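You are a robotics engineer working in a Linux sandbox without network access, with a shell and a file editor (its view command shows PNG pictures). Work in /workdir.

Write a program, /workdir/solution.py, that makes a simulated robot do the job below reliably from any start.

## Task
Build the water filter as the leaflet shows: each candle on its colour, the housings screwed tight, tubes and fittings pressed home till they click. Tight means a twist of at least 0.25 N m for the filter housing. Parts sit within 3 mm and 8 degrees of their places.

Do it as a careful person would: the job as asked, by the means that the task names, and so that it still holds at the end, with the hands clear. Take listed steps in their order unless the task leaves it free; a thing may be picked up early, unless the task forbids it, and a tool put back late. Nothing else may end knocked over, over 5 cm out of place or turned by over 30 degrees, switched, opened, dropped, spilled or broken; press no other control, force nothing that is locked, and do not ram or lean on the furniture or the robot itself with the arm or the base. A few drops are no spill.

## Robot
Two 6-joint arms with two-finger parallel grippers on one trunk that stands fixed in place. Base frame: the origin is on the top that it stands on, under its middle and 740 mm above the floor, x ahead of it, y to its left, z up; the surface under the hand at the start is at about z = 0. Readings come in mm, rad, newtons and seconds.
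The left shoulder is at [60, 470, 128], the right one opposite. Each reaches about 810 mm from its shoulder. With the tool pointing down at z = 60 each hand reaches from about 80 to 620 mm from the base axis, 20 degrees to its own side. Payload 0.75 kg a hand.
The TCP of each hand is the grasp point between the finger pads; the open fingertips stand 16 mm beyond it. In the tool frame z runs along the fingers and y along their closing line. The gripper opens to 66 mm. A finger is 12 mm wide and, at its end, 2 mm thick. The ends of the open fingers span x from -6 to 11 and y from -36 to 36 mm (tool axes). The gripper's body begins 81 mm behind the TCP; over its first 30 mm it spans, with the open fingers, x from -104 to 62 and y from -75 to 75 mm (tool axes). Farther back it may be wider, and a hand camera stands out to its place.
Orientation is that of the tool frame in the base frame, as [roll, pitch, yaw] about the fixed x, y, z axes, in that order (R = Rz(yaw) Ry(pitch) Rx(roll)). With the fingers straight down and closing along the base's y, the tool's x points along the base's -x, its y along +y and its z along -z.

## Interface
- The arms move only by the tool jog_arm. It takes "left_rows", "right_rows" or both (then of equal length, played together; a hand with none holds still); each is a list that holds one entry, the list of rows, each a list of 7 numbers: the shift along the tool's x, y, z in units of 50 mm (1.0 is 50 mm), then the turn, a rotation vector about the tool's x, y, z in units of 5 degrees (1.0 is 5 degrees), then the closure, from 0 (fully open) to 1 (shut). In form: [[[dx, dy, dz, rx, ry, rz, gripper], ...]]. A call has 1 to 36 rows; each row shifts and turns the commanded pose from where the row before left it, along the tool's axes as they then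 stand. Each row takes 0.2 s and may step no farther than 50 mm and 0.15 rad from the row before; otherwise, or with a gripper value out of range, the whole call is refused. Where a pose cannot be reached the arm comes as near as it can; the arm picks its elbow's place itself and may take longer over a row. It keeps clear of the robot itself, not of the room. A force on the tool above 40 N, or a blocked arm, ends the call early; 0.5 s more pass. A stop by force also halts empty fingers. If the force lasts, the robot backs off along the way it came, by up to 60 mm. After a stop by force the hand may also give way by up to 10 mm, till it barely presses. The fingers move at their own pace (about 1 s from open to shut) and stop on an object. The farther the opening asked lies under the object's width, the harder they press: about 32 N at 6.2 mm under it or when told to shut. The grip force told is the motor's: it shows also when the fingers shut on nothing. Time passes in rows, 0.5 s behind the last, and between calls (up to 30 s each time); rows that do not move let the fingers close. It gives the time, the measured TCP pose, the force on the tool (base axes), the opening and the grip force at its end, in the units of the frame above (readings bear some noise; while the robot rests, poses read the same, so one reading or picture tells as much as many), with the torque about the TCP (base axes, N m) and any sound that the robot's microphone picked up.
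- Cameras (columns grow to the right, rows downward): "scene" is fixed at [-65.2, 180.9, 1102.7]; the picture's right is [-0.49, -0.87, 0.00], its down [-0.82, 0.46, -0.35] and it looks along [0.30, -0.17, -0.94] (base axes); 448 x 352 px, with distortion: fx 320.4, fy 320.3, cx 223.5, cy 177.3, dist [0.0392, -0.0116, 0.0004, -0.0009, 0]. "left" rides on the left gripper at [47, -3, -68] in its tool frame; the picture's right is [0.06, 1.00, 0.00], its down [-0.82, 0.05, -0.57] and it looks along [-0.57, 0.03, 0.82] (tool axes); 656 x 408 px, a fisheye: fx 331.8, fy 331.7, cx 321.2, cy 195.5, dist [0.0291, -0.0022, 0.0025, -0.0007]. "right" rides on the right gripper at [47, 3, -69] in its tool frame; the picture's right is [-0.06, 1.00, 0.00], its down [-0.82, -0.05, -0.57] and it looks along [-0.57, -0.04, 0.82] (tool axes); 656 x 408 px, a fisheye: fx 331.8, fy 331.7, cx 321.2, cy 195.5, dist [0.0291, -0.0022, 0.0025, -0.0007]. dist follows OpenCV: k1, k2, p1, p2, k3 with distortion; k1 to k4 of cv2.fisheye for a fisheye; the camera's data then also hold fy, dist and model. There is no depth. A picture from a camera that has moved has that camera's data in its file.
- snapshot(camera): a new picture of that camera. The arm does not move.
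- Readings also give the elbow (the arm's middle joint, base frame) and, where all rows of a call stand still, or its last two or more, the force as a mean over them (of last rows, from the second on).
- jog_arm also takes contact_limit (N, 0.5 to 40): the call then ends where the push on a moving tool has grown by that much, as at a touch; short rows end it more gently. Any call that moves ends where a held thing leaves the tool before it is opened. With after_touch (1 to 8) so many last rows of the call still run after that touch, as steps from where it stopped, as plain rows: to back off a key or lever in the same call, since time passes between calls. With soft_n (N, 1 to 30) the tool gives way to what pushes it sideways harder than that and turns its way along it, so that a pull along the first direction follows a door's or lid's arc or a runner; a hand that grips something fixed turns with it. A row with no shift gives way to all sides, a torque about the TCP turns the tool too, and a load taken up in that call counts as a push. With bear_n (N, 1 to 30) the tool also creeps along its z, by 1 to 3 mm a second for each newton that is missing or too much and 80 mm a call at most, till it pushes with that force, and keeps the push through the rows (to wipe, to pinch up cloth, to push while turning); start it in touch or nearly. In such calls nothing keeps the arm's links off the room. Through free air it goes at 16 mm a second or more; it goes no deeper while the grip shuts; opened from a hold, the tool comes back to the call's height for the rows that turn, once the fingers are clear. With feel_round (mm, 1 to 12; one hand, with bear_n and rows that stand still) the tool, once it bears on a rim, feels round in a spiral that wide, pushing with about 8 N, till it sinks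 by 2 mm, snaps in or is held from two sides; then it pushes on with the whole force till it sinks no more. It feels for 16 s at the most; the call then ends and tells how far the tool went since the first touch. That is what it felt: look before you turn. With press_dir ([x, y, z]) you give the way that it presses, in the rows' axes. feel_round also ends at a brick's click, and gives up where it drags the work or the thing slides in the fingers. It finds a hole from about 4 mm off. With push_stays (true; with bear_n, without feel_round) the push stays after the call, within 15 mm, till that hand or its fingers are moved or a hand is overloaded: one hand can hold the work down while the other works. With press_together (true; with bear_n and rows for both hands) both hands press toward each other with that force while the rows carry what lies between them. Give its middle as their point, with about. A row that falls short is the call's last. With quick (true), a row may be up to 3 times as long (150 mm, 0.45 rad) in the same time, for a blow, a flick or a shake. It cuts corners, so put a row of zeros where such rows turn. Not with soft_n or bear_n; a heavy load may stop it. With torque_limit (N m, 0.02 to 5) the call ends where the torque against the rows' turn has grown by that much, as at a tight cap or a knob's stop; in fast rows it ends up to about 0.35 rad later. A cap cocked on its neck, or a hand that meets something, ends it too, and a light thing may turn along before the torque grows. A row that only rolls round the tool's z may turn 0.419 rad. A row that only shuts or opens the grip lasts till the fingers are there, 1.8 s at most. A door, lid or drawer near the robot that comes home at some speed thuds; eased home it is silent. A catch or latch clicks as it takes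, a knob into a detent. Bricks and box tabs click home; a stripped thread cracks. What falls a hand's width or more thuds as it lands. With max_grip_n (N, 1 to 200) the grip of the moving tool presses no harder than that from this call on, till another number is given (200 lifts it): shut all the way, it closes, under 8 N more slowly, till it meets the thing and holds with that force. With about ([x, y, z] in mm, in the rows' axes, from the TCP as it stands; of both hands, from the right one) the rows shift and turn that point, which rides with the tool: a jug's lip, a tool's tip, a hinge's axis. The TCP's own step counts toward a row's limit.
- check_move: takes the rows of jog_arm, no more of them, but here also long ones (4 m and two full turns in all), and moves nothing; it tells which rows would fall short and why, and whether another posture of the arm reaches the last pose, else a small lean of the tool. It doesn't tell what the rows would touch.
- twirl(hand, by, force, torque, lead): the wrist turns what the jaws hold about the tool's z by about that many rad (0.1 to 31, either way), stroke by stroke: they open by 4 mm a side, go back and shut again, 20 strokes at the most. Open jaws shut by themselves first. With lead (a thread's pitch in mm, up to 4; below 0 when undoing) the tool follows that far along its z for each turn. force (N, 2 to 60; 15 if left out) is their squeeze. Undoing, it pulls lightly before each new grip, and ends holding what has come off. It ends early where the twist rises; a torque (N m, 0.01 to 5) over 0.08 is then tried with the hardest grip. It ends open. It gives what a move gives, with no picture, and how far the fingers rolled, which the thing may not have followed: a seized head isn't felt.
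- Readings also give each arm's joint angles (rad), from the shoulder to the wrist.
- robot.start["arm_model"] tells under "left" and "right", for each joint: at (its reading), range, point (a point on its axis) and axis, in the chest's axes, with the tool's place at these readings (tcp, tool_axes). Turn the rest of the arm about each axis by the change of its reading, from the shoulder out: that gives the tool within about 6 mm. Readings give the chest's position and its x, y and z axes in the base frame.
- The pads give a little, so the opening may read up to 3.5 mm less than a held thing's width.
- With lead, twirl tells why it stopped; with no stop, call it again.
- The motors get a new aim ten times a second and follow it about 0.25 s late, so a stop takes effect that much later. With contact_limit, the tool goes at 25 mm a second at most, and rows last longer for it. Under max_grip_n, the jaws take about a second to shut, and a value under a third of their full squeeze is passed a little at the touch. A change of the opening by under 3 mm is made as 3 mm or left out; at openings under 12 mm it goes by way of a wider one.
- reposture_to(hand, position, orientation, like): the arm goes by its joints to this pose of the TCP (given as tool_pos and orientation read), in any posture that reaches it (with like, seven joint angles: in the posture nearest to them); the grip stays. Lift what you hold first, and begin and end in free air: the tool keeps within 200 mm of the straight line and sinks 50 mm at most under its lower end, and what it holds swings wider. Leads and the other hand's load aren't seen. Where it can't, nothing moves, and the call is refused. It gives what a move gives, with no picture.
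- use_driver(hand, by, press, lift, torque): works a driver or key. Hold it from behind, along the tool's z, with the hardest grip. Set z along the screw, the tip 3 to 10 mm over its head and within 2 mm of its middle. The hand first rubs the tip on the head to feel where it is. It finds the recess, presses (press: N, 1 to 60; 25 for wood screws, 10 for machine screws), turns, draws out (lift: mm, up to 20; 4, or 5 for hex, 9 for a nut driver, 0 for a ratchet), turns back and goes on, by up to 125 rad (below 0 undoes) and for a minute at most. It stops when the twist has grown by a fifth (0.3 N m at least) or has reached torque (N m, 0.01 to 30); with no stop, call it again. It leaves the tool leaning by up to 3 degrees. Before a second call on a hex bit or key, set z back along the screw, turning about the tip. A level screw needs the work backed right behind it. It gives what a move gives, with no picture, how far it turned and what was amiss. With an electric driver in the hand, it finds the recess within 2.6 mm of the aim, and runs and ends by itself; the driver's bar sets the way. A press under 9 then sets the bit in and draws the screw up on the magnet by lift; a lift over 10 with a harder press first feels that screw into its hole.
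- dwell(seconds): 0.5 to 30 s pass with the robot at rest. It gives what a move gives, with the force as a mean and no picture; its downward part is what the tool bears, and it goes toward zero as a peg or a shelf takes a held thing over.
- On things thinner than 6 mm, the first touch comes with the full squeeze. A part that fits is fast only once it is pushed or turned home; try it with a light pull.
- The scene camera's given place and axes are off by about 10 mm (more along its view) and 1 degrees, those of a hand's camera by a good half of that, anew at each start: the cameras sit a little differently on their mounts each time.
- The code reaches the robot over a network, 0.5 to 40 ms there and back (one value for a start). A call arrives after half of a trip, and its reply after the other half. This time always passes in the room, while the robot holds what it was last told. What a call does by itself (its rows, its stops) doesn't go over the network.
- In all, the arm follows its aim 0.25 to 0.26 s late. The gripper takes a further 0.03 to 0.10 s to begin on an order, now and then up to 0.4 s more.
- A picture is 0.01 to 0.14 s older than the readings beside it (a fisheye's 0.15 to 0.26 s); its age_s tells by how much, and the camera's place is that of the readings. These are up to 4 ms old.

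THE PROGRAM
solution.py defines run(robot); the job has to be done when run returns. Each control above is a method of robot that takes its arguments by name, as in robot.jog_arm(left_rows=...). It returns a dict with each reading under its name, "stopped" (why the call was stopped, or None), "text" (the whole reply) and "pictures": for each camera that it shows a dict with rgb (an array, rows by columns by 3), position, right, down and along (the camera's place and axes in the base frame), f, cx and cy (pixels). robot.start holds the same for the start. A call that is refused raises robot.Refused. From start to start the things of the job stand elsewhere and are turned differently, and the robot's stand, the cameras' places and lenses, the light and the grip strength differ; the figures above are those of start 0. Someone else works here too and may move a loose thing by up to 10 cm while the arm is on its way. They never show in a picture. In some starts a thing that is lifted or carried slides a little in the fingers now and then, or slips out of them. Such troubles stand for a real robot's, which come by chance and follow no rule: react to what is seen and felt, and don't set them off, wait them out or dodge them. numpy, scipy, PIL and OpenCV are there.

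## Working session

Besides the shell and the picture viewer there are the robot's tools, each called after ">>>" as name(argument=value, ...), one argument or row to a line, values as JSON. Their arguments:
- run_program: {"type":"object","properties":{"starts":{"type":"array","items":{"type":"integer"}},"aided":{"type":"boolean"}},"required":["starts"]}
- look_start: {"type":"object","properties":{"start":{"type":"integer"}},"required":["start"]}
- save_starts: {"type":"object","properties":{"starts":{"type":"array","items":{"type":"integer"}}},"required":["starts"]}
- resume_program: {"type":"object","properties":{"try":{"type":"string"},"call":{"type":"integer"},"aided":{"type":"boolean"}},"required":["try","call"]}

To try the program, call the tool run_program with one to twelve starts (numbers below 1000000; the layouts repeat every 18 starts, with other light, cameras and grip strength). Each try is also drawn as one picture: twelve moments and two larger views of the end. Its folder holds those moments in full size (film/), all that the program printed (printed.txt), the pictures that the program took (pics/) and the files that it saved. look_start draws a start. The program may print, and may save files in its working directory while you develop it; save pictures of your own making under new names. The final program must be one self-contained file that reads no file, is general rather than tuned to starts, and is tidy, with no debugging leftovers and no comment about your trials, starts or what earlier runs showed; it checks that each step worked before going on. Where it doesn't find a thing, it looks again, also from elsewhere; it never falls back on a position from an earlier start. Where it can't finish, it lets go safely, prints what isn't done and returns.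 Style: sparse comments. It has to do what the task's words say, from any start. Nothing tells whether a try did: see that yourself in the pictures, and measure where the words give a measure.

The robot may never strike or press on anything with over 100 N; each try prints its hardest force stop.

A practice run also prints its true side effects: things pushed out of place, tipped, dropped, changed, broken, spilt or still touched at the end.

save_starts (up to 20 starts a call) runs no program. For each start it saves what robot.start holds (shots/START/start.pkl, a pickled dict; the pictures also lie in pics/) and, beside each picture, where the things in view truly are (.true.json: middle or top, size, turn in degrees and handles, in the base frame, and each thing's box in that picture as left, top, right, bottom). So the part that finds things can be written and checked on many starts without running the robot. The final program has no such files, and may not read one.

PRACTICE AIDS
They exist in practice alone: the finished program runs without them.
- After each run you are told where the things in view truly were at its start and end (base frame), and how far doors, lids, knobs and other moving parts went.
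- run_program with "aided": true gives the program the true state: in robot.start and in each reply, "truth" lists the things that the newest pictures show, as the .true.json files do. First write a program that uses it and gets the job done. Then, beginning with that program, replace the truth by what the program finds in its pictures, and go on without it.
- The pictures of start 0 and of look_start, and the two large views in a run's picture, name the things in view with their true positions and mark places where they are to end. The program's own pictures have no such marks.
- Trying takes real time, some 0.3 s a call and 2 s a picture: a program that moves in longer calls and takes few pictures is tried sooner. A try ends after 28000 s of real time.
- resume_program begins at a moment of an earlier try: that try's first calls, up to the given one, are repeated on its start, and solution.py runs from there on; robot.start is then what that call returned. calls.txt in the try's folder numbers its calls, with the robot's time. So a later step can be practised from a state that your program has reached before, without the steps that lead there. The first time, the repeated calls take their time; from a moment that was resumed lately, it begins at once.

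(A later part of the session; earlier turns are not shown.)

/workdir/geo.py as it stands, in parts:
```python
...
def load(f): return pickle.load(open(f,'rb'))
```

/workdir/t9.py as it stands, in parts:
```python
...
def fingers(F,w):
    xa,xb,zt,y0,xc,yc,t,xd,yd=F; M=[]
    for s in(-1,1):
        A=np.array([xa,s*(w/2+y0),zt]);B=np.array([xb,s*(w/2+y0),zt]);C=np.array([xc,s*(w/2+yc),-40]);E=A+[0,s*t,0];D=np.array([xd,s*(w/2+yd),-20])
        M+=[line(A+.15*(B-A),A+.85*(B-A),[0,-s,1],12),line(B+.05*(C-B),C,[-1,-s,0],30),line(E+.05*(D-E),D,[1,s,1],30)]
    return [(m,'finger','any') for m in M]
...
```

View /workdir/v/a.png

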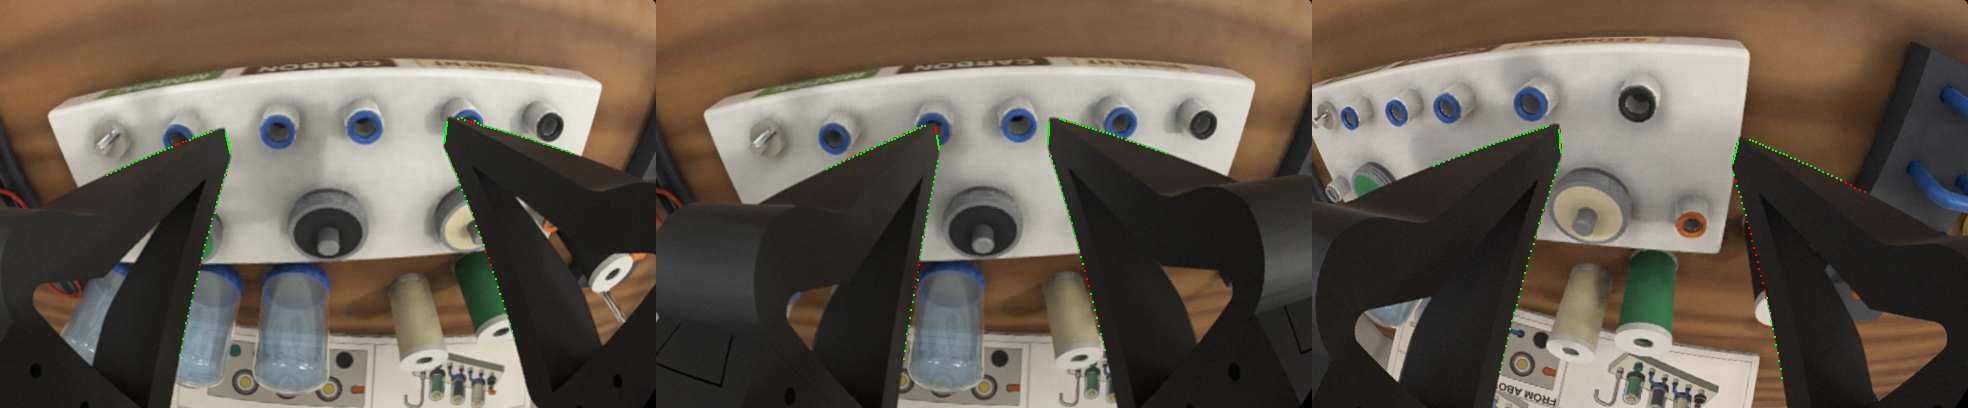

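```bash
cd /workdir
mkdir -p src; cat > src/a_vision.py <<'EOF'
"""Builds the three-stage water filter in the order of its leaflet."""
from collections import namedtuple

import cv2
import numpy as np
from scipy.optimize import least_squares
from scipy.spatial.transform import Rotation

UP = np.array([0., 0., 1.])


class Trouble(Exception):
    pass


# ---------------------------------------------------------------- geometry

def pose(R=None, p=None):
    T = np.eye(4)
    if R is not None:
        T[:3, :3] = R
    if p is not None:
        T[:3, 3] = p
    return T


def shift(x=0., y=0., z=0.):
    return pose(p=[x, y, z])


def rot(v):
    return cv2.Rodrigues(np.asarray(v, float))[0]


def turn(axis, degrees):
    return pose(rot(np.eye(3)['xyz'.index(axis)] * np.radians(degrees)))


def inv(T):
    return pose(T[:3, :3].T, -T[:3, :3].T @ T[:3, 3])


def rotvec(R):
    return Rotation.from_matrix(R).as_rotvec()


def from_vec(x):
    return pose(rot(x[3:]), x[:3])


def to_vec(T):
    return np.r_[T[:3, 3], rotvec(T[:3, :3])]


def apply(T, points):
    return np.asarray(points, float) @ T[:3, :3].T + T[:3, 3]


def unit(v):
    return v / (np.linalg.norm(v, axis=-1, keepdims=True) + 1e-12)


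def yaw_of(T):
    return np.degrees(np.arctan2(T[1, 0] - T[0, 1], T[0, 0] + T[1, 1]))


def tilt_of(T):
    return np.degrees(np.arccos(np.clip(T[2, 2], -1, 1)))


def upright(p, yaw=0.):
    return pose(p=p) @ turn('z', yaw)


def spread(mm, degrees):
    return np.r_[np.broadcast_to(mm, 3), np.radians(np.broadcast_to(degrees, 3))].astype(float)


def ramp(x, a, b):
    return np.clip((x - a) / (b - a), 0, 1)


# ---------------------------------------------------------------- pictures

def tint(colours, name):
    """How well white-balanced colours match a named material, from 0 to 1."""
    if name is None:
        return np.ones(colours.shape[:-1], np.float32)
    flat = np.maximum(colours, 1e-3).astype(np.float32).reshape(-1, 1, 3)
    h, s, v = np.moveaxis(cv2.cvtColor(flat, cv2.COLOR_RGB2HSV).reshape(colours.shape), -1, 0)
    hue, sat, val = TINTS[name]
    fit = 1. if hue is None else ramp(np.abs((h - hue[0] + 180) % 360 - 180), hue[1] + hue[2], hue[1])
    for x, edges in ((s, sat), (v, val)):
        for none, full in edges:
            fit = fit * ramp(x, none, full)
    return fit


TINTS = {
    'blue': ((218, 18, 8), [(.25, .5)], [(.12, .2)]),
    'green': ((135, 25, 8), [(.2, .4)], [(.08, .15)]),
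    'teal': ((180, 16, 8), [(.25, .45)], [(.08, .15)]),
    'cream': ((42, 10, 8), [(.08, .17), (.48, .38)], [(.35, .5)]),
    'yellow': ((45, 8, 5), [(.55, .7)], [(.25, .4)]),
    'orange': ((20, 5, 4), [(.62, .74)], [(.35, .55)]),
    'red': ((2, 10, 8), [(.35, .55)], [(.2, .32)]),
    'wood': ((27, 8, 8), [(.25, .4)], [(.12, .2)]),
    'black': (None, [(.4, .25)], [(.42, .3)]),
    'dark': (None, [], [(.4, .28)]),
    'grey': (None, [(.25, .14)], [(.3, .42)]),
    'white': (None, [(.2, .1)], [(.45, .65)]),
}

Edge = namedtuple('Edge', 'points tangents outward inner outer')
Fit = namedtuple('Fit', 'T hits tried')


def line(a, b, outward, n, inner, outer=None):
    a, b = np.array(a, float), np.array(b, float)
    points = a + np.linspace(0, 1, n)[:, None] * (b - a)
    return Edge(points, np.tile(unit(b - a), (n, 1)), np.tile(np.array(outward, float), (n, 1)), inner, outer)


def circle(centre, radius, n, inner, outer=None, hole=False):
    a = np.arange(n) * 2 * np.pi / n
    out = np.c_[np.cos(a), np.sin(a), 0 * a]
    return Edge(centre + radius * out, np.cross(UP, out), -out if hole else out, inner, outer)


def keep(edge, chosen):
    return Edge(*(field[chosen] for field in edge[:3]), *edge[3:])


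def facing(edge, eye):
    return (edge.outward * unit(eye - edge.points)).sum(1)


def far(edge, eye, limit=.05):
    return keep(edge, facing(edge, eye) < limit)


def near(edge, eye, limit=.05):
    return keep(edge, facing(edge, eye) > limit)


def flanks(path, radius, eye, inner, outer=None):
    """The two outlines of a round bar that runs along path."""
    path = np.asarray(path, float)
    along = unit(np.gradient(path, axis=0))
    sight = eye - path
    across = sight - (sight * along).sum(1)[:, None] * along
    k = np.minimum(radius / np.linalg.norm(across, axis=1), 1)[:, None]
    clear = (np.linalg.norm(across, axis=1) > .25 * np.linalg.norm(sight, axis=1)) & (k[:, 0] < .95)
    edges = []
    for side in (-1, 1):
        out = k * unit(across) + side * np.sqrt(1 - k * k) * unit(np.cross(along, across))
        edges.append(keep(Edge(path + radius * out, along, out, inner, outer), clear))
    return edges


def post(z0, z1, n, x=0., y=0.):
    return np.c_[np.full(n, x), np.full(n, y), np.linspace(z0, z1, n)]


def finger_model(width):
    def model(eye):
        edges = []
        for s in (-1, 1):
            y = width / 2
            front, back = np.array([8.66, s * (y - .24), 14.76]), np.array([-1.18, s * (y - .24), 14.76])
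            root, rim, ridge = np.array([-21.17, s * (y + 5.36), -40]), front + [0, s * 1.97, 0], [15.54, s * (y + 17), -20]
            edges += [line(.85 * front + .15 * back, .15 * front + .85 * back, [0, -s, 1], 12, 'dark'),
                      line(.95 * back + .05 * root, root, [-1, -s, 0], 30, 'dark'),
                      line(.95 * rim + .05 * np.array(ridge), ridge, [1, s, 1], 30, 'dark')]
        return edges
    return model


class Picture:
    """A hand camera's picture, with the camera's place in the room and in the tool."""

    def __init__(self, data, tool, mount, width):
        self.data, self.tool, self.mount, self.width = data, tool, mount, width
        rgb = data['rgb'].astype(np.float32)
        smooth = cv2.GaussianBlur(rgb, (0, 0), 1.5)
        low = smooth.min(2)
        white = np.median(smooth[low >= np.percentile(low, 96)], 0)
        white = np.clip(white / white[1], [.9, 1, .84], [1.14, 1, 1.04]) * np.clip(white[1], 165, 240)
        self.img = cv2.GaussianBlur(rgb / white.astype(np.float32), (0, 0), .7)
        self.free = np.ones(low.shape, np.uint8)
        self.free[:4], self.free[-4:], self.free[:, :4], self.free[:, -4:] = 0, 0, 0, 0
        self.screens = []

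    @property
    def camera(self):
        return self.tool @ self.mount

    def mask_fingers(self):
        for s in (-1, 1):
            y = self.width / 2
            corners = np.array([(9.5, y - 1, 15.3), (-1.8, y - 1, 15.3), (-34, y + 8, -75), (-34, y + 90, -75), (30, y + 60, -68),
                                (24, y + 45, -38), (19, y + 21, -24), (9.5, y + 2.3, 15.3)]) * [1, s, 1]
            outline = np.concatenate([np.linspace(a, b, 12) for a, b in zip(corners, np.roll(corners, -1, 0))])
            cv2.fillPoly(self.free, [self.project(apply(inv(self.mount), outline)).round().astype(np.int32)], 0)

    def project(self, P):
        d = self.data
        r = np.hypot(P[..., 0], P[..., 1]) + 1e-9
        angle = np.arctan2(r, P[..., 2])
        k = angle * np.polyval([*d['dist'][::-1], 1], np.minimum(angle, 1.6) ** 2) / r
        return np.stack([d['f'] * P[..., 0] * k + d['cx'], d['fy'] * P[..., 1] * k + d['cy']], -1)

    def on_level(self, uv, z):
        """Where the sight lines through these pixels meet the level z."""
        d = self.data
        xy = (np.asarray(uv, float) - [d['cx'], d['cy']]) / [d['f'], d['fy']]
        angle = bent = np.linalg.norm(xy, axis=-1, keepdims=True) + 1e-9
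        for _ in range(6):
            angle = bent / np.polyval([*d['dist'][::-1], 1], angle ** 2)
        C = self.camera
        ray = np.concatenate([np.sin(angle) * xy / bent, np.cos(angle)], -1) @ C[:3, :3].T
        return C[:3, 3] + ray * (z - C[2, 3]) / np.minimum(ray[..., 2:], -1e-3)

    def sample(self, uv):
        grid = uv.reshape(len(uv), -1, 2).astype(np.float32)
        return cv2.remap(self.img, grid, None, cv2.INTER_CUBIC, borderMode=cv2.BORDER_REPLICATE).reshape(*uv.shape[:-1], 3)

    def shows(self, Pc):
        """Which points, given in the camera's frame, are neither masked nor behind a known post."""
        uv = self.project(Pc)
        h, w = self.free.shape
        ok = (self.free[np.clip(uv[:, 1], 0, h - 1).astype(int), np.clip(uv[:, 0], 0, w - 1).astype(int)] > 0) & (Pc[:, 2] > 15)
        for T, radius, z0, z1 in self.screens:
            local = inv(T) @ self.camera
            eye, ray = local[:3, 3], Pc @ local[:3, :3].T
            dz = np.where(np.abs(ray[:, 2]) < 1e-6, 1e-6, ray[:, 2])
            t0, t1 = np.sort([(z0 - eye[2]) / dz, (z1 - eye[2]) / dz], 0).clip(0, 1)
            t = np.clip(-ray[:, :2] @ eye[:2] / ((ray[:, :2] ** 2).sum(1) + 1e-9), t0, t1)
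            ok &= (t1 <= t0) | (np.linalg.norm(eye[:2] + t[:, None] * ray[:, :2], axis=1) > radius)
        return ok

    def blobs(self, name, least=25):
        """The pixels of each patch of a material."""
        mask = ((tint(self.img, name) > .5) & (self.free > 0)).astype(np.uint8)
        count, labels, stats, _ = cv2.connectedComponentsWithStats(mask)
        return [np.argwhere(labels == i)[:, ::-1] for i in range(1, count) if stats[i, 4] >= least]

    def trace(self, T, edge, reach):
        """Looks across an edge, placed by T in the camera's frame, for where it really is."""
        edge = keep(edge, self.shows(apply(T, edge.points)))
        if not len(edge.points):
            return np.zeros((0, 3)), np.zeros((0, 2)), np.zeros((0, 2)), 0
        uv = self.project(apply(T, edge.points))
        along = unit(self.project(apply(T, edge.points + .3 * edge.tangents)) - uv)
        normal = along[:, ::-1] * [-1, 1]
        outward = self.project(apply(T, edge.points + .3 * edge.outward)) - uv
        normal *= np.where((normal * outward).sum(1) < 0, -1, 1)[:, None]
        gap = 4
        steps = np.arange(-int(2 * reach) - gap - 1, int(2 * reach) + gap + 2) * .5
        grid = uv[:, None] + steps[None, :, None] * normal[:, None]
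        colours = sum(self.sample(grid + k * along[:, None]) for k in (-1, 0, 1)) / 3
        slope = np.linalg.norm(colours[:, 2:] - colours[:, :-2], axis=2)[:, gap - 1:1 - gap]
        inside = tint(colours, edge.inner)
        match = inside[:, :-2 * gap] * tint(colours, edge.outer)[:, 2 * gap:]
        if edge.inner:
            match = match * (1 - inside[:, 2 * gap:])
        steps = steps[gap:-gap]
        peak = (slope[:, 1:-1] >= slope[:, 2:]) & (slope[:, 1:-1] > slope[:, :-2])
        score = peak * match[:, 1:-1] * np.sqrt(slope[:, 1:-1]) * (1 - .4 * (steps[1:-1] / reach) ** 2)
        i, j = np.arange(len(uv)), score.argmax(1) + 1
        before, top, after = slope[i, j - 1], slope[i, j], slope[i, j + 1]
        offset = steps[j] + .25 * (before - after) / np.minimum(before - 2 * top + after, -1e-6)
        ok = (score[i, j - 1] > 0) & (match[i, j] > .25) & (top > .025)
        return edge.points[ok], (uv + offset[:, None] * normal)[ok], normal[ok], len(uv)


def fit(views, T0, sigma, reaches=(12, 6, 3, 2), start=None):
    """Fits a pose near T0 to the edges of views: (picture, camera pose, model) each."""
    x = np.zeros(6) if start is None else to_vec(inv(T0) @ start)
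    for reach in reaches:
        found, tried = [], 0
        for picture, camera, model in views:
            T = inv(camera) @ T0 @ from_vec(x)
            traces = [picture.trace(T, edge, reach) for edge in model(inv(T)[:3, 3])]
            found.append((picture, inv(camera) @ T0, *(np.concatenate([t[k] for t in traces]) for k in range(3))))
            tried += sum(t[3] for t in traces)

        def misses(x):
            D = from_vec(x)
            return np.concatenate([((p.project(apply(T @ D, P)) - uv) * n).sum(1) for p, T, P, uv, n in found])

        for scale in (reach / 2, reach / 3, reach / 4, reach / 4):
            r = misses(x)
            J = np.array([(misses(x + 1e-5 * e) - r) * 1e5 for e in np.eye(6)]).T
            w = 1 / (1 + (r / scale) ** 2) / max(1., reach / 4) ** 2
            x = x - np.linalg.solve(J.T @ (J * w[:, None]) + np.diag(sigma ** -2.), J.T @ (w * r) + x / sigma ** 2)
    return Fit(T0 @ from_vec(x), int((np.abs(misses(x)) < 1).sum()), tried)


# ---------------------------------------------------------------- the kit

PLATE, DISC, COLLET = 26., 41., 44.8
NEAR_ROW = -66.9
BOSSES = {'cream': 90., 'black': 0., 'green': -90.}
COLLETS = [(NEAR_ROW, y, 'blue') for y in (70, 20, -20, -70)] + [(NEAR_ROW, 120, 'black'), (0, 147.9, 'orange')]


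def head_model(eye):
    edges = [circle([0, y, DISC], 19.9, 48, colour, 'grey') for colour, y in BOSSES.items()]
    edges += [far(circle([x, y, COLLET], 7.88, 28, colour, 'grey'), eye, .1) for x, y, colour in COLLETS]
    x0, x1, y, z = -89.9, 39.33, 169.65, DISC - 15.83
    sides = [([x0, -y + 6, z], [x0, y - 6, z], [-1, 0, 0], 60), ([x1, -y + 6, z], [x1, y - 6, z], [1, 0, 0], 60),
             ([x0 + 6, y, z], [x1 - 6, y, z], [0, 1, 0], 30), ([x0 + 6, -y, z], [x1 - 6, -y, z], [0, -1, 0], 30)]
    return edges + [far(line(*side, 'white', 'wood'), eye, 0) for side in sides]
EOF
cat > src/b_arm.py <<'EOF'


# ---------------------------------------------------------------- the arms

JOINTS = [0, 1, 3, 4, 5, 6]
DOWN = pose(np.diag([-1., 1., -1.]))
OPEN = 66.
PLAY = np.array([5., 8., 8., 4., 2., 5.]) / 1000


def hand_at(p, yaw=0., lean=0., bank=0.):
    """Fingers down; lean swings them ahead about their closing line, bank swings them sideways."""
    return upright(p, yaw) @ turn('x', bank) @ turn('y', -lean) @ DOWN


class Arm:
    def __init__(self, robot, side):
        self.robot, self.side = robot, side
        start = robot.start
        model = start['arm_model'][side]
        self.axes = unit(np.array(model['axis'], float)[JOINTS])
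        self.points = np.array(model['point'], float)[JOINTS] + start['chest position']
        self.zero = np.array(model['at'])[JOINTS]
        self.limits = np.array(model['range'])[JOINTS]
        self.home = pose(Rotation.from_matrix(np.array(model['tool_axes']).T).as_matrix(),
                         np.add(model['tcp'], start['chest position']))
        self.offsets, self.base, self.slack = np.zeros(6), np.zeros(3), np.zeros(6)
        self.read(start)
        self.closure = 1 - min(self.width / OPEN, 1.)
        shot = start['pictures'][side]
        axes = Rotation.from_matrix(np.array([shot['right'], shot['down'], shot['along']]).T).as_matrix()
        self.mount = inv(self.tool) @ pose(axes, shot['position'])

    def chain(self, q):
        T, axes, points = np.eye(4), [], []
        for axis, point, angle in zip(self.axes, self.points, q - self.zero):
            axes.append(T[:3, :3] @ axis)
            points.append(apply(T, point))
            R = rot(axis * angle)
            T = T @ pose(R, point - R @ point)
        T = T @ self.home
        return T, np.c_[np.cross(axes, T[:3, 3] - points), axes].T

    def solve(self, T, q):
        for _ in range(40):
            now, J = self.chain(q)
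            miss = np.r_[T[:3, 3] - now[:3, 3], 200 * rotvec(T[:3, :3] @ now[:3, :3].T)]
            if np.abs(miss).max() < .005:
                return q
            J[3:] *= 200
            step = np.linalg.solve(J.T @ J + 4 * np.eye(6), J.T @ miss)
            q = q + step * min(1., .5 / np.abs(step).max())
        return None

    def true_pose(self, q):
        return pose(p=self.base) @ self.chain(q + self.offsets)[0]

    def joints_for(self, T):
        """Joint readings that put the fingers at T, elbow up and wrist unflipped; None if there are none."""
        T = pose(p=-self.base) @ T
        wrist = T[:3, 3] - 200 * T[:3, 2] - self.points[1]
        heading = np.arctan2(wrist[1], wrist[0])
        sign = self.axes[0, 2]
        twist = (heading - np.arctan2(-T[0, 1], T[1, 1]) + np.pi) % (2 * np.pi) - np.pi
        q = self.solve(T, np.array([sign * heading, 0, 1.6, 0, 1.4, sign * twist]))
        if q is None:
            return None
        q = q - self.offsets
        inside = (q > self.limits[:, 0] + .04).all() and (q < self.limits[:, 1] - .04).all()
        return q if inside else None

    def read(self, reply):
        self.reply = reply
        told = pose(Rotation.from_euler('xyz', reply[self.side + '_orientation']).as_matrix(), reply[self.side + '_tool_pos'])
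        coarse = np.array(reply[self.side + '_joint angles'])[JOINTS]
        q = self.solve(told, coarse)
        self.q = coarse if q is None or np.abs(q - coarse).max() > .01 else q
        self.width = reply[self.side + '_gripper_width']
        self.force = np.array(reply[self.side + '_force'])

    @property
    def tool(self):
        return self.true_pose(self.q)

    def jog(self, rows, **options):
        for k in range(0, len(rows), 36):
            self.read(self.robot.jog_arm(**{self.side + '_rows': [rows[k:k + 36]]}, **options))
            if self.reply['stopped']:
                break
        return self.reply

    def still(self, n):
        return [[0., 0., 0., 0., 0., 0., self.closure]] * n

    def rows(self, A, B, stride):
        way, spin = B[:3, 3] - A[:3, 3], rotvec(A[:3, :3].T @ B[:3, :3])
        n = max(1, int(np.ceil(max(np.linalg.norm(way) / stride, np.linalg.norm(spin) / .14))))
        return [[*map(float, (A[:3, :3] @ rot(spin * k / n)).T @ way / n / 50), *map(float, np.degrees(spin) / n / 5), self.closure]
                for k in range(n)]

    def drive(self, goals, stride, wait=0, **options):
        """Runs through joint goals in straight lines, taking up the play that friction leaves in each joint."""
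        before, aim = self.q, self.chain(self.q + self.slack)[0]
        q, slack, rows = self.q, self.slack, []
        for goal in goals:
            (A, _), (B, J) = self.chain(q), self.chain(goal)
            ending = np.linalg.lstsq(J, np.r_[B[:3, 3] - A[:3, 3], rotvec(B[:3, :3] @ A[:3, :3].T)], rcond=None)[0]
            moves = np.abs(ending) > 4e-4
            slack = np.where(moves, np.sign(ending) * np.maximum(PLAY, np.sign(ending) * slack), slack)
            target = self.chain(goal + slack)[0]
            rows += self.rows(aim, target, stride)
            q, aim = goal, target
        self.jog(rows + self.still(wait), **options)
        ran = np.abs(self.q - before) > .002
        left = np.clip(q + slack - self.q, -1.6 * PLAY, 1.6 * PLAY)
        self.slack = np.where(ran & moves, np.sign(ending) * PLAY, left)
        if self.reply['stopped']:
            self.slack = np.zeros(6)
        return self.reply['stopped']

    def move(self, *path, stride=40., wait=0, **options):
        goals = [self.joints_for(T) for T in path]
        if any(goal is None for goal in goals):
            raise Trouble('a pose is out of reach')
        return self.drive(goals, stride, wait, **options)

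    def settle(self, T, tip=(0, 0, 15), within=.5, height=1., tries=8):
        """Brings a point of the tool to where pose T puts it; small errors are left to the finer wrist joints."""
        tip = np.asarray(tip, float)
        for _ in range(tries):
            now = self.tool
            miss = np.r_[apply(T, tip) - apply(now, tip), rotvec(T[:3, :3] @ now[:3, :3].T)]
            if np.hypot(*miss[:2]) < within and abs(miss[2]) < height and np.linalg.norm(miss[3:]) < .015:
                return True
            J = self.chain(self.q + self.offsets)[1]
            J[:3] += np.cross(J[3:].T, now[:3, :3] @ tip).T
            weight = np.array([1, 1, .6 * within / height, 30, 30, 30])
            J, miss = J * weight[:, None], miss * weight
            best = None
            for used in ([3, 4], [3, 4, 5], [0, 3, 4, 5], [1, 3, 4, 5], [2, 3, 4, 5], [1, 2, 3, 4, 5], [0, 1, 2, 3, 4, 5]):
                step = np.zeros(6)
                step[used] = np.linalg.lstsq(J[:, used], miss, rcond=None)[0]
                cost = np.sum((J @ step - miss) ** 2) + np.sum((J[:, used] * .0008) ** 2)
                if best is None or cost < best[0]:
                    best = cost, step
            if self.drive([self.q + best[1]], 10.):
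                return False
        return False

    def grip(self, width, **options):
        self.closure = float(np.clip(1 - width / OPEN, 0, 1))
        self.jog(self.still(2), **options)
        return self.width

    def look(self, masked=True):
        self.jog(self.still(1))
        picture = Picture(self.robot.snapshot(camera=self.side)['pictures'][self.side], self.tool, self.mount, self.width)
        picture.q = self.q
        if masked:
            picture.mask_fingers()
        return picture
EOF
cat > src/c_job.py <<'EOF'


# ---------------------------------------------------------------- calibration

def find_head(picture):
    """The filter head, from its green and its cream seat."""
    spots = {colour: [picture.on_level(b.mean(0), DISC) for b in picture.blobs(colour, 120)] for colour in ('green', 'cream')}
    best = Fit(None, 0, 0)
    for green in spots['green']:
        for cream in spots['cream']:
            way = cream - green
            if abs(np.linalg.norm(way) - 180) < 25:
                guess = upright((green + cream) / 2 * [1, 1, 0], np.degrees(np.arctan2(-way[0], way[1])))
                found = fit([(picture, picture.camera, head_model)], guess, spread(20, 6), (20, 12, 6, 3, 2))
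                if found.hits > best.hits:
                    best = found
    return best


def fit_mount(arm, pictures):
    """Where the camera really sits, from the outlines of the fingers."""
    views = [(p, np.eye(4), finger_model(p.width)) for p in pictures]
    nominal = arm.mount
    tries = [fit(views, inv(nominal) @ pose(p=nominal[:3, 3]), spread(8, .5), (30, 16, 8, 4, 2),
                 start=shift(x, y) @ inv(nominal) @ pose(p=nominal[:3, 3]))
             if False else None for x, y in ()]
    return tries
EOF
python3 - <<'EOF'
s=open('/workdir/src/c_job.py').read()
s=s[:s.index('def fit_mount')]+'''def fit_mount(arm, pictures):
    """Where the camera really sits, from the outlines of the fingers."""
    views = [(p, np.eye(4), finger_model(p.width)) for p in pictures]
    given = inv(arm.mount)
    tries = [fit(views, given, spread(8, .5), (24, 12, 6, 3, 2), start=shift(x, y) @ given)
             for x, y in ((0, 0), (6, 0), (-6, 0), (0, 6), (0, -6))]
    best = max(tries, key=lambda f: f.hits)
    if best.hits < .45 * best.tried:
        raise Trouble('the fingers are not seen clearly')
    arm.mount = inv(best.T)


def fit_joints(arm, sightings, head, head_known):
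    """Joint offsets that make all sightings of the head agree; returns the head's pose."""
    loose, tight = spread(50, 10), spread(2, .5)
    sure = np.r_[np.radians([1 if head_known else .01, .6, .6, 2, 2, 3]), (2, 2, 3) if head_known else (.01, .01, 3)]

    def misses(x):
        arm.offsets, arm.base = x[:6], x[6:9]
        T = upright([*x[9:11], 0], x[11]) if not head_known else head
        out = [to_vec(inv(arm.true_pose(q) @ arm.mount) @ T @ inv(seen)) / spread(.5, .15) for q, seen in sightings]
        return np.r_[np.ravel(out), x[:9] / sure]

    x = least_squares(misses, np.r_[arm.offsets, arm.base, head[:2, 3], yaw_of(head)], loss='soft_l1', x_scale=[.01] * 6 + [1] * 6).x
    arm.fit_miss = misses(x)[:-9].reshape(-1, 6)
    return head if head_known else upright([*x[9:11], 0], x[11])


SURVEYS = {
    'right': [((-25, -10, 200), 0, 0, 0), ((-70, -60, 150), 0, 20, 0), ((-10, -110, 160), 80, 0, 0), ((-10, 20, 150), 55, 25, 0),
              ((-30, 80, 160), -50, 0, 0), ((-50, 0, 160), 0, -10, -20)],
    'left': [((-20, 200, 190), -80, 10, 0), ((-50, 130, 150), -70, 30, 0), ((-60, 150, 160), -20, 10, -15), ((-10, 170, 150), -115, 10, 0),
             ((-10, 200, 150), -85, 0, 0)],
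}


def calibrate(arm, head=None):
    """Looks at the head and the fingers from several sides to learn the camera's mount and the joints' offsets."""
    known = head is not None
    if not known:
        for spot in ((280, -170, 240), (280, -260, 240), (260, -80, 240), (210, -170, 260), (350, -170, 240)):
            arm.move(hand_at(spot), wait=1)
            found = find_head(arm.look(masked=False))
            if found.hits > 150:
                head = upright(found.T[:3, 3] * [1, 1, 0], yaw_of(found.T))
                break
        else:
            raise Trouble('the filter head is not found')
    pictures = []
    for k, (spot, *angles) in enumerate(SURVEYS[arm.side]):
        T = head @ hand_at(spot, *angles)
        while arm.joints_for(T) is None and np.linalg.norm(T[:3, 3] - arm.points[1]) > 400:
            T = pose(p=10 * unit((arm.points[1] - T[:3, 3]) * [1, 1, 0])) @ T
        arm.closure = (0., .45, 0., .3, 0., .15)[k]
        arm.move(T, wait=2)
        pictures.append(arm.look(masked=False))
    fit_mount(arm, pictures)
    sightings = []
    for picture in pictures:
        picture.mount = arm.mount
        picture.mask_fingers()
    for _ in range(2):
        sightings = []
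        for picture in pictures:
            picture.tool = arm.true_pose(picture.q)
            view = [(picture, picture.camera, head_model)]
            found = fit(view, head, spread(20, 6), (20, 12, 6, 3, 2))
            if found.hits < .6 * found.tried:
                found = max(found, find_head(picture), key=lambda f: f.hits)
            if found.hits > max(110, .5 * found.tried):
                sightings.append((picture.q, inv(picture.camera) @ found.T))
                head = fit_joints(arm, sightings, head, known)
        if len(sightings) == len(pictures):
            break
    if len(sightings) < 3:
        raise Trouble('the %s arm could not be calibrated' % arm.side)
    return head
'''
open('/workdir/src/c_job.py','w').write(s)
EOF
cat > dev.py <<'EOF'


import pickle, traceback, time
np.set_printoptions(precision=2, suppress=True, linewidth=200)
_log = open('log.txt', 'w')
def log(*a):
    print(*a, file=_log); _log.flush()
def dg(T):
    x = to_vec(T); return np.r_[x[:3], np.degrees(x[3:])]
class Spy:
    def __init__(s, robot, n=0):
        s._r = robot; s.n = n; s.start = robot.start; s.Refused = robot.Refused; s.truth = None; s.t = 0
    def __getattr__(s, name):
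        f = getattr(s._r, name)
        def call(**kw):
            r = f(**kw); s.n += 1; s.truth = r.get('truth') or s.truth; s.t = r.get('t', s.t)
            extra = [l for l in r['text'].split('\n') if not l.startswith(('left', 'right', 'chest', 't:', 'taken'))]
            if extra or r.get('stopped'): log('   #%d t=%.0f' % (s.n, s.t), name, r.get('stopped'), extra)
            return r
        return call
_look = Arm.look
PICS = []
def _dlook(self, *a, **k):
    p = _look(self, *a, **k)
    n = self.robot.n
    pickle.dump(dict(data=p.data, tool=p.tool, mount=p.mount, width=p.width, q=p.q, side=self.side, truth=self.robot.truth), open('p%04d.pkl' % n, 'wb'))
    p.n = n
    return p
Arm.look = _dlook
EOF
cat > build.py <<'EOF'
import sys,glob
s=''.join(open(f).read() for f in sorted(glob.glob('/workdir/src/*.py')))
open('/workdir/sol.py','w').write(s)
if len(sys.argv)>1:
    s+=open('/workdir/dev.py').read()+''.join(open(f).read() for f in sys.argv[1:])
open('/workdir/solution.py','w').write(s)
EOF
cat > exp.py <<'EOF'
def run(robot):
    robot=Spy(robot); R=Arm(robot,'right'); L=Arm(robot,'left')
    L.move(hand_at([300,400,280],-20))
    m0=R.mount
    head=calibrate(R); log('head',dg(head),'mount',dg(inv(m0)@R.mount),'off',np.degrees(R.offsets),R.base,'\n',R.fit_miss*[.5,.5,.5,.15,.15,.15])
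    rng=np.random.default_rng(0)
    for k in range(10):
        T=hand_at([rng.uniform(220,380),rng.uniform(-450,-50),170],rng.uniform(-30,60),rng.uniform(0,25))
        R.move(shift(0,0,30)@T); R.move(T,stride=10); e0=dg(inv(T)@R.tool); n=robot.n
        ok=R.settle(T,within=.35); log(e0,ok,robot.n-n,apply(R.tool,[0,0,15])-apply(T,[0,0,15]),end=' | ')
        T=shift(0,0,-5)@T; R.move(T,stride=5); log(apply(R.tool,[0,0,15])-apply(T,[0,0,15]))
    tr={}
    for t in robot.start['truth']: tr.setdefault(t['name'],[]).append(np.array(t['centre']))
    def orbit(A,name,p,z,views):
        for yaw,lean,back in views:
            T=hand_at([p[0],p[1],z],yaw,lean)@shift(0,0,-back)
            if A.joints_for(T) is None: log('no reach',name,yaw,lean); continue
            A.move(pose(p=[0,0,max(0,190-A.tool[2,3])])@A.tool,pose(p=[0,0,max(0,190-T[2,3])])@T); A.move(T,stride=20,wait=1); log(name,A.look().n)
    R.closure=0
    orbit(R,'ring',tr['sealing ring'][1],18,[(0,0,50),(40,20,60)])
    orbit(R,'bung',tr['candle bung'][2],22,[(0,0,40),(0,30,50),(30,0,100)])
    orbit(R,'housing',tr['filter housing'][0],100,[(0,0,50),(40,25,50),(-30,25,60)])
    orbit(R,'candle',tr['sediment candle'][0],75,[(0,0,80),(50,25,60)])
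    R.move(hand_at([330,-430,250])); log('right side',R.look().n)
    R.move(hand_at([330,-500,250],-60)); log('wall',R.look().n)
    R.move(hand_at([280,-400,250]))
    m0=L.mount
    calibrate(L,head); log('mount',dg(inv(m0)@L.mount),'off',np.degrees(L.offsets),L.base,'\n',L.fit_miss*[.5,.5,.5,.15,.15,.15])
    L.closure=0
    orbit(L,'tube',tr['link tube'][0],55,[(-90,0,50),(0,20,60),(-45,30,60)])
    g=tr['pressure gauge'][0]; e=tr['inlet elbow'][0]
    orbit(L,'gauge',g,45,[(0,25,60),(-60,35,60)])
    orbit(L,'elbow',e,45,[(0,25,70),(-30,40,70)])
    L.move(hand_at([L.tool[0,3],L.tool[1,3],260]))
    for p,yaw,lean in (([-110,40,170],0,25),([-50,170,170],-60,25),([0,0,260],0,0),([-110,0,90],0,35)):
        L.move(hand_at([*(e+p)[:2],260],yaw,lean)); L.move(hand_at([*(e+p)[:2],p[2]],yaw,lean),wait=1); log('spout',L.look().n); L.move(hand_at([*(e+p)[:2],260],yaw,lean))
    L.move(hand_at([300,200,200],-90,45))
    for yaw,w in ((0,66),(0,10),(90,10),(-90,66)):
        R.closure=1-w/66; R.move(hand_at([280,-90,200],yaw),wait=2); L.robot.n; log('gripper',L.look().n,dg(R.tool))
        pickle.dump(R.tool,open('rt%04d.pkl'%robot.n,'wb'))
    pickle.dump(head,open('head.pkl','wb'))
EOF
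python3 build.py exp.py; python3 -c "
from sol import *
import pickle
class R: start=pickle.load(open('shots/0/start.pkl','rb'))
for s in ('right','left'):
    a=Arm(R,s); print(a.q, a.joints_for(a.tool), a.joints_for(hand_at([300,0,100],60,20)),a.joints_for(hand_at([300,0,100],-80,20)))
"
```

```text
[ 0.3513152  -0.38988576  1.82156242 -0.00274035  1.72455911  0.3484638 ] [ 0.35131519 -0.38988597  1.82156618 -0.00274035  1.72455528  0.34846381] [ 1.10610559  0.4095907   1.47204524 -0.02538337  0.91242172  0.07015386] [ 1.16906957  1.06182859  0.28868245 -0.21421014  2.07673517  2.48736824]
[-2.28679468e-03 -5.90199923e-02  1.52343667e+00 -1.52372560e-03
  1.69882285e+00 -1.76651185e-03] [-2.28679465e-03 -5.90200108e-02  1.52343670e+00 -1.52372564e-03
  1.69882283e+00 -1.76651179e-03] [ 1.19934753  0.87127489  0.65894951 -0.27858097  1.82478041  2.20429983] [ 1.05498864  0.41993208  1.45539656  0.14187331  0.94127398 -0.40694173]
```

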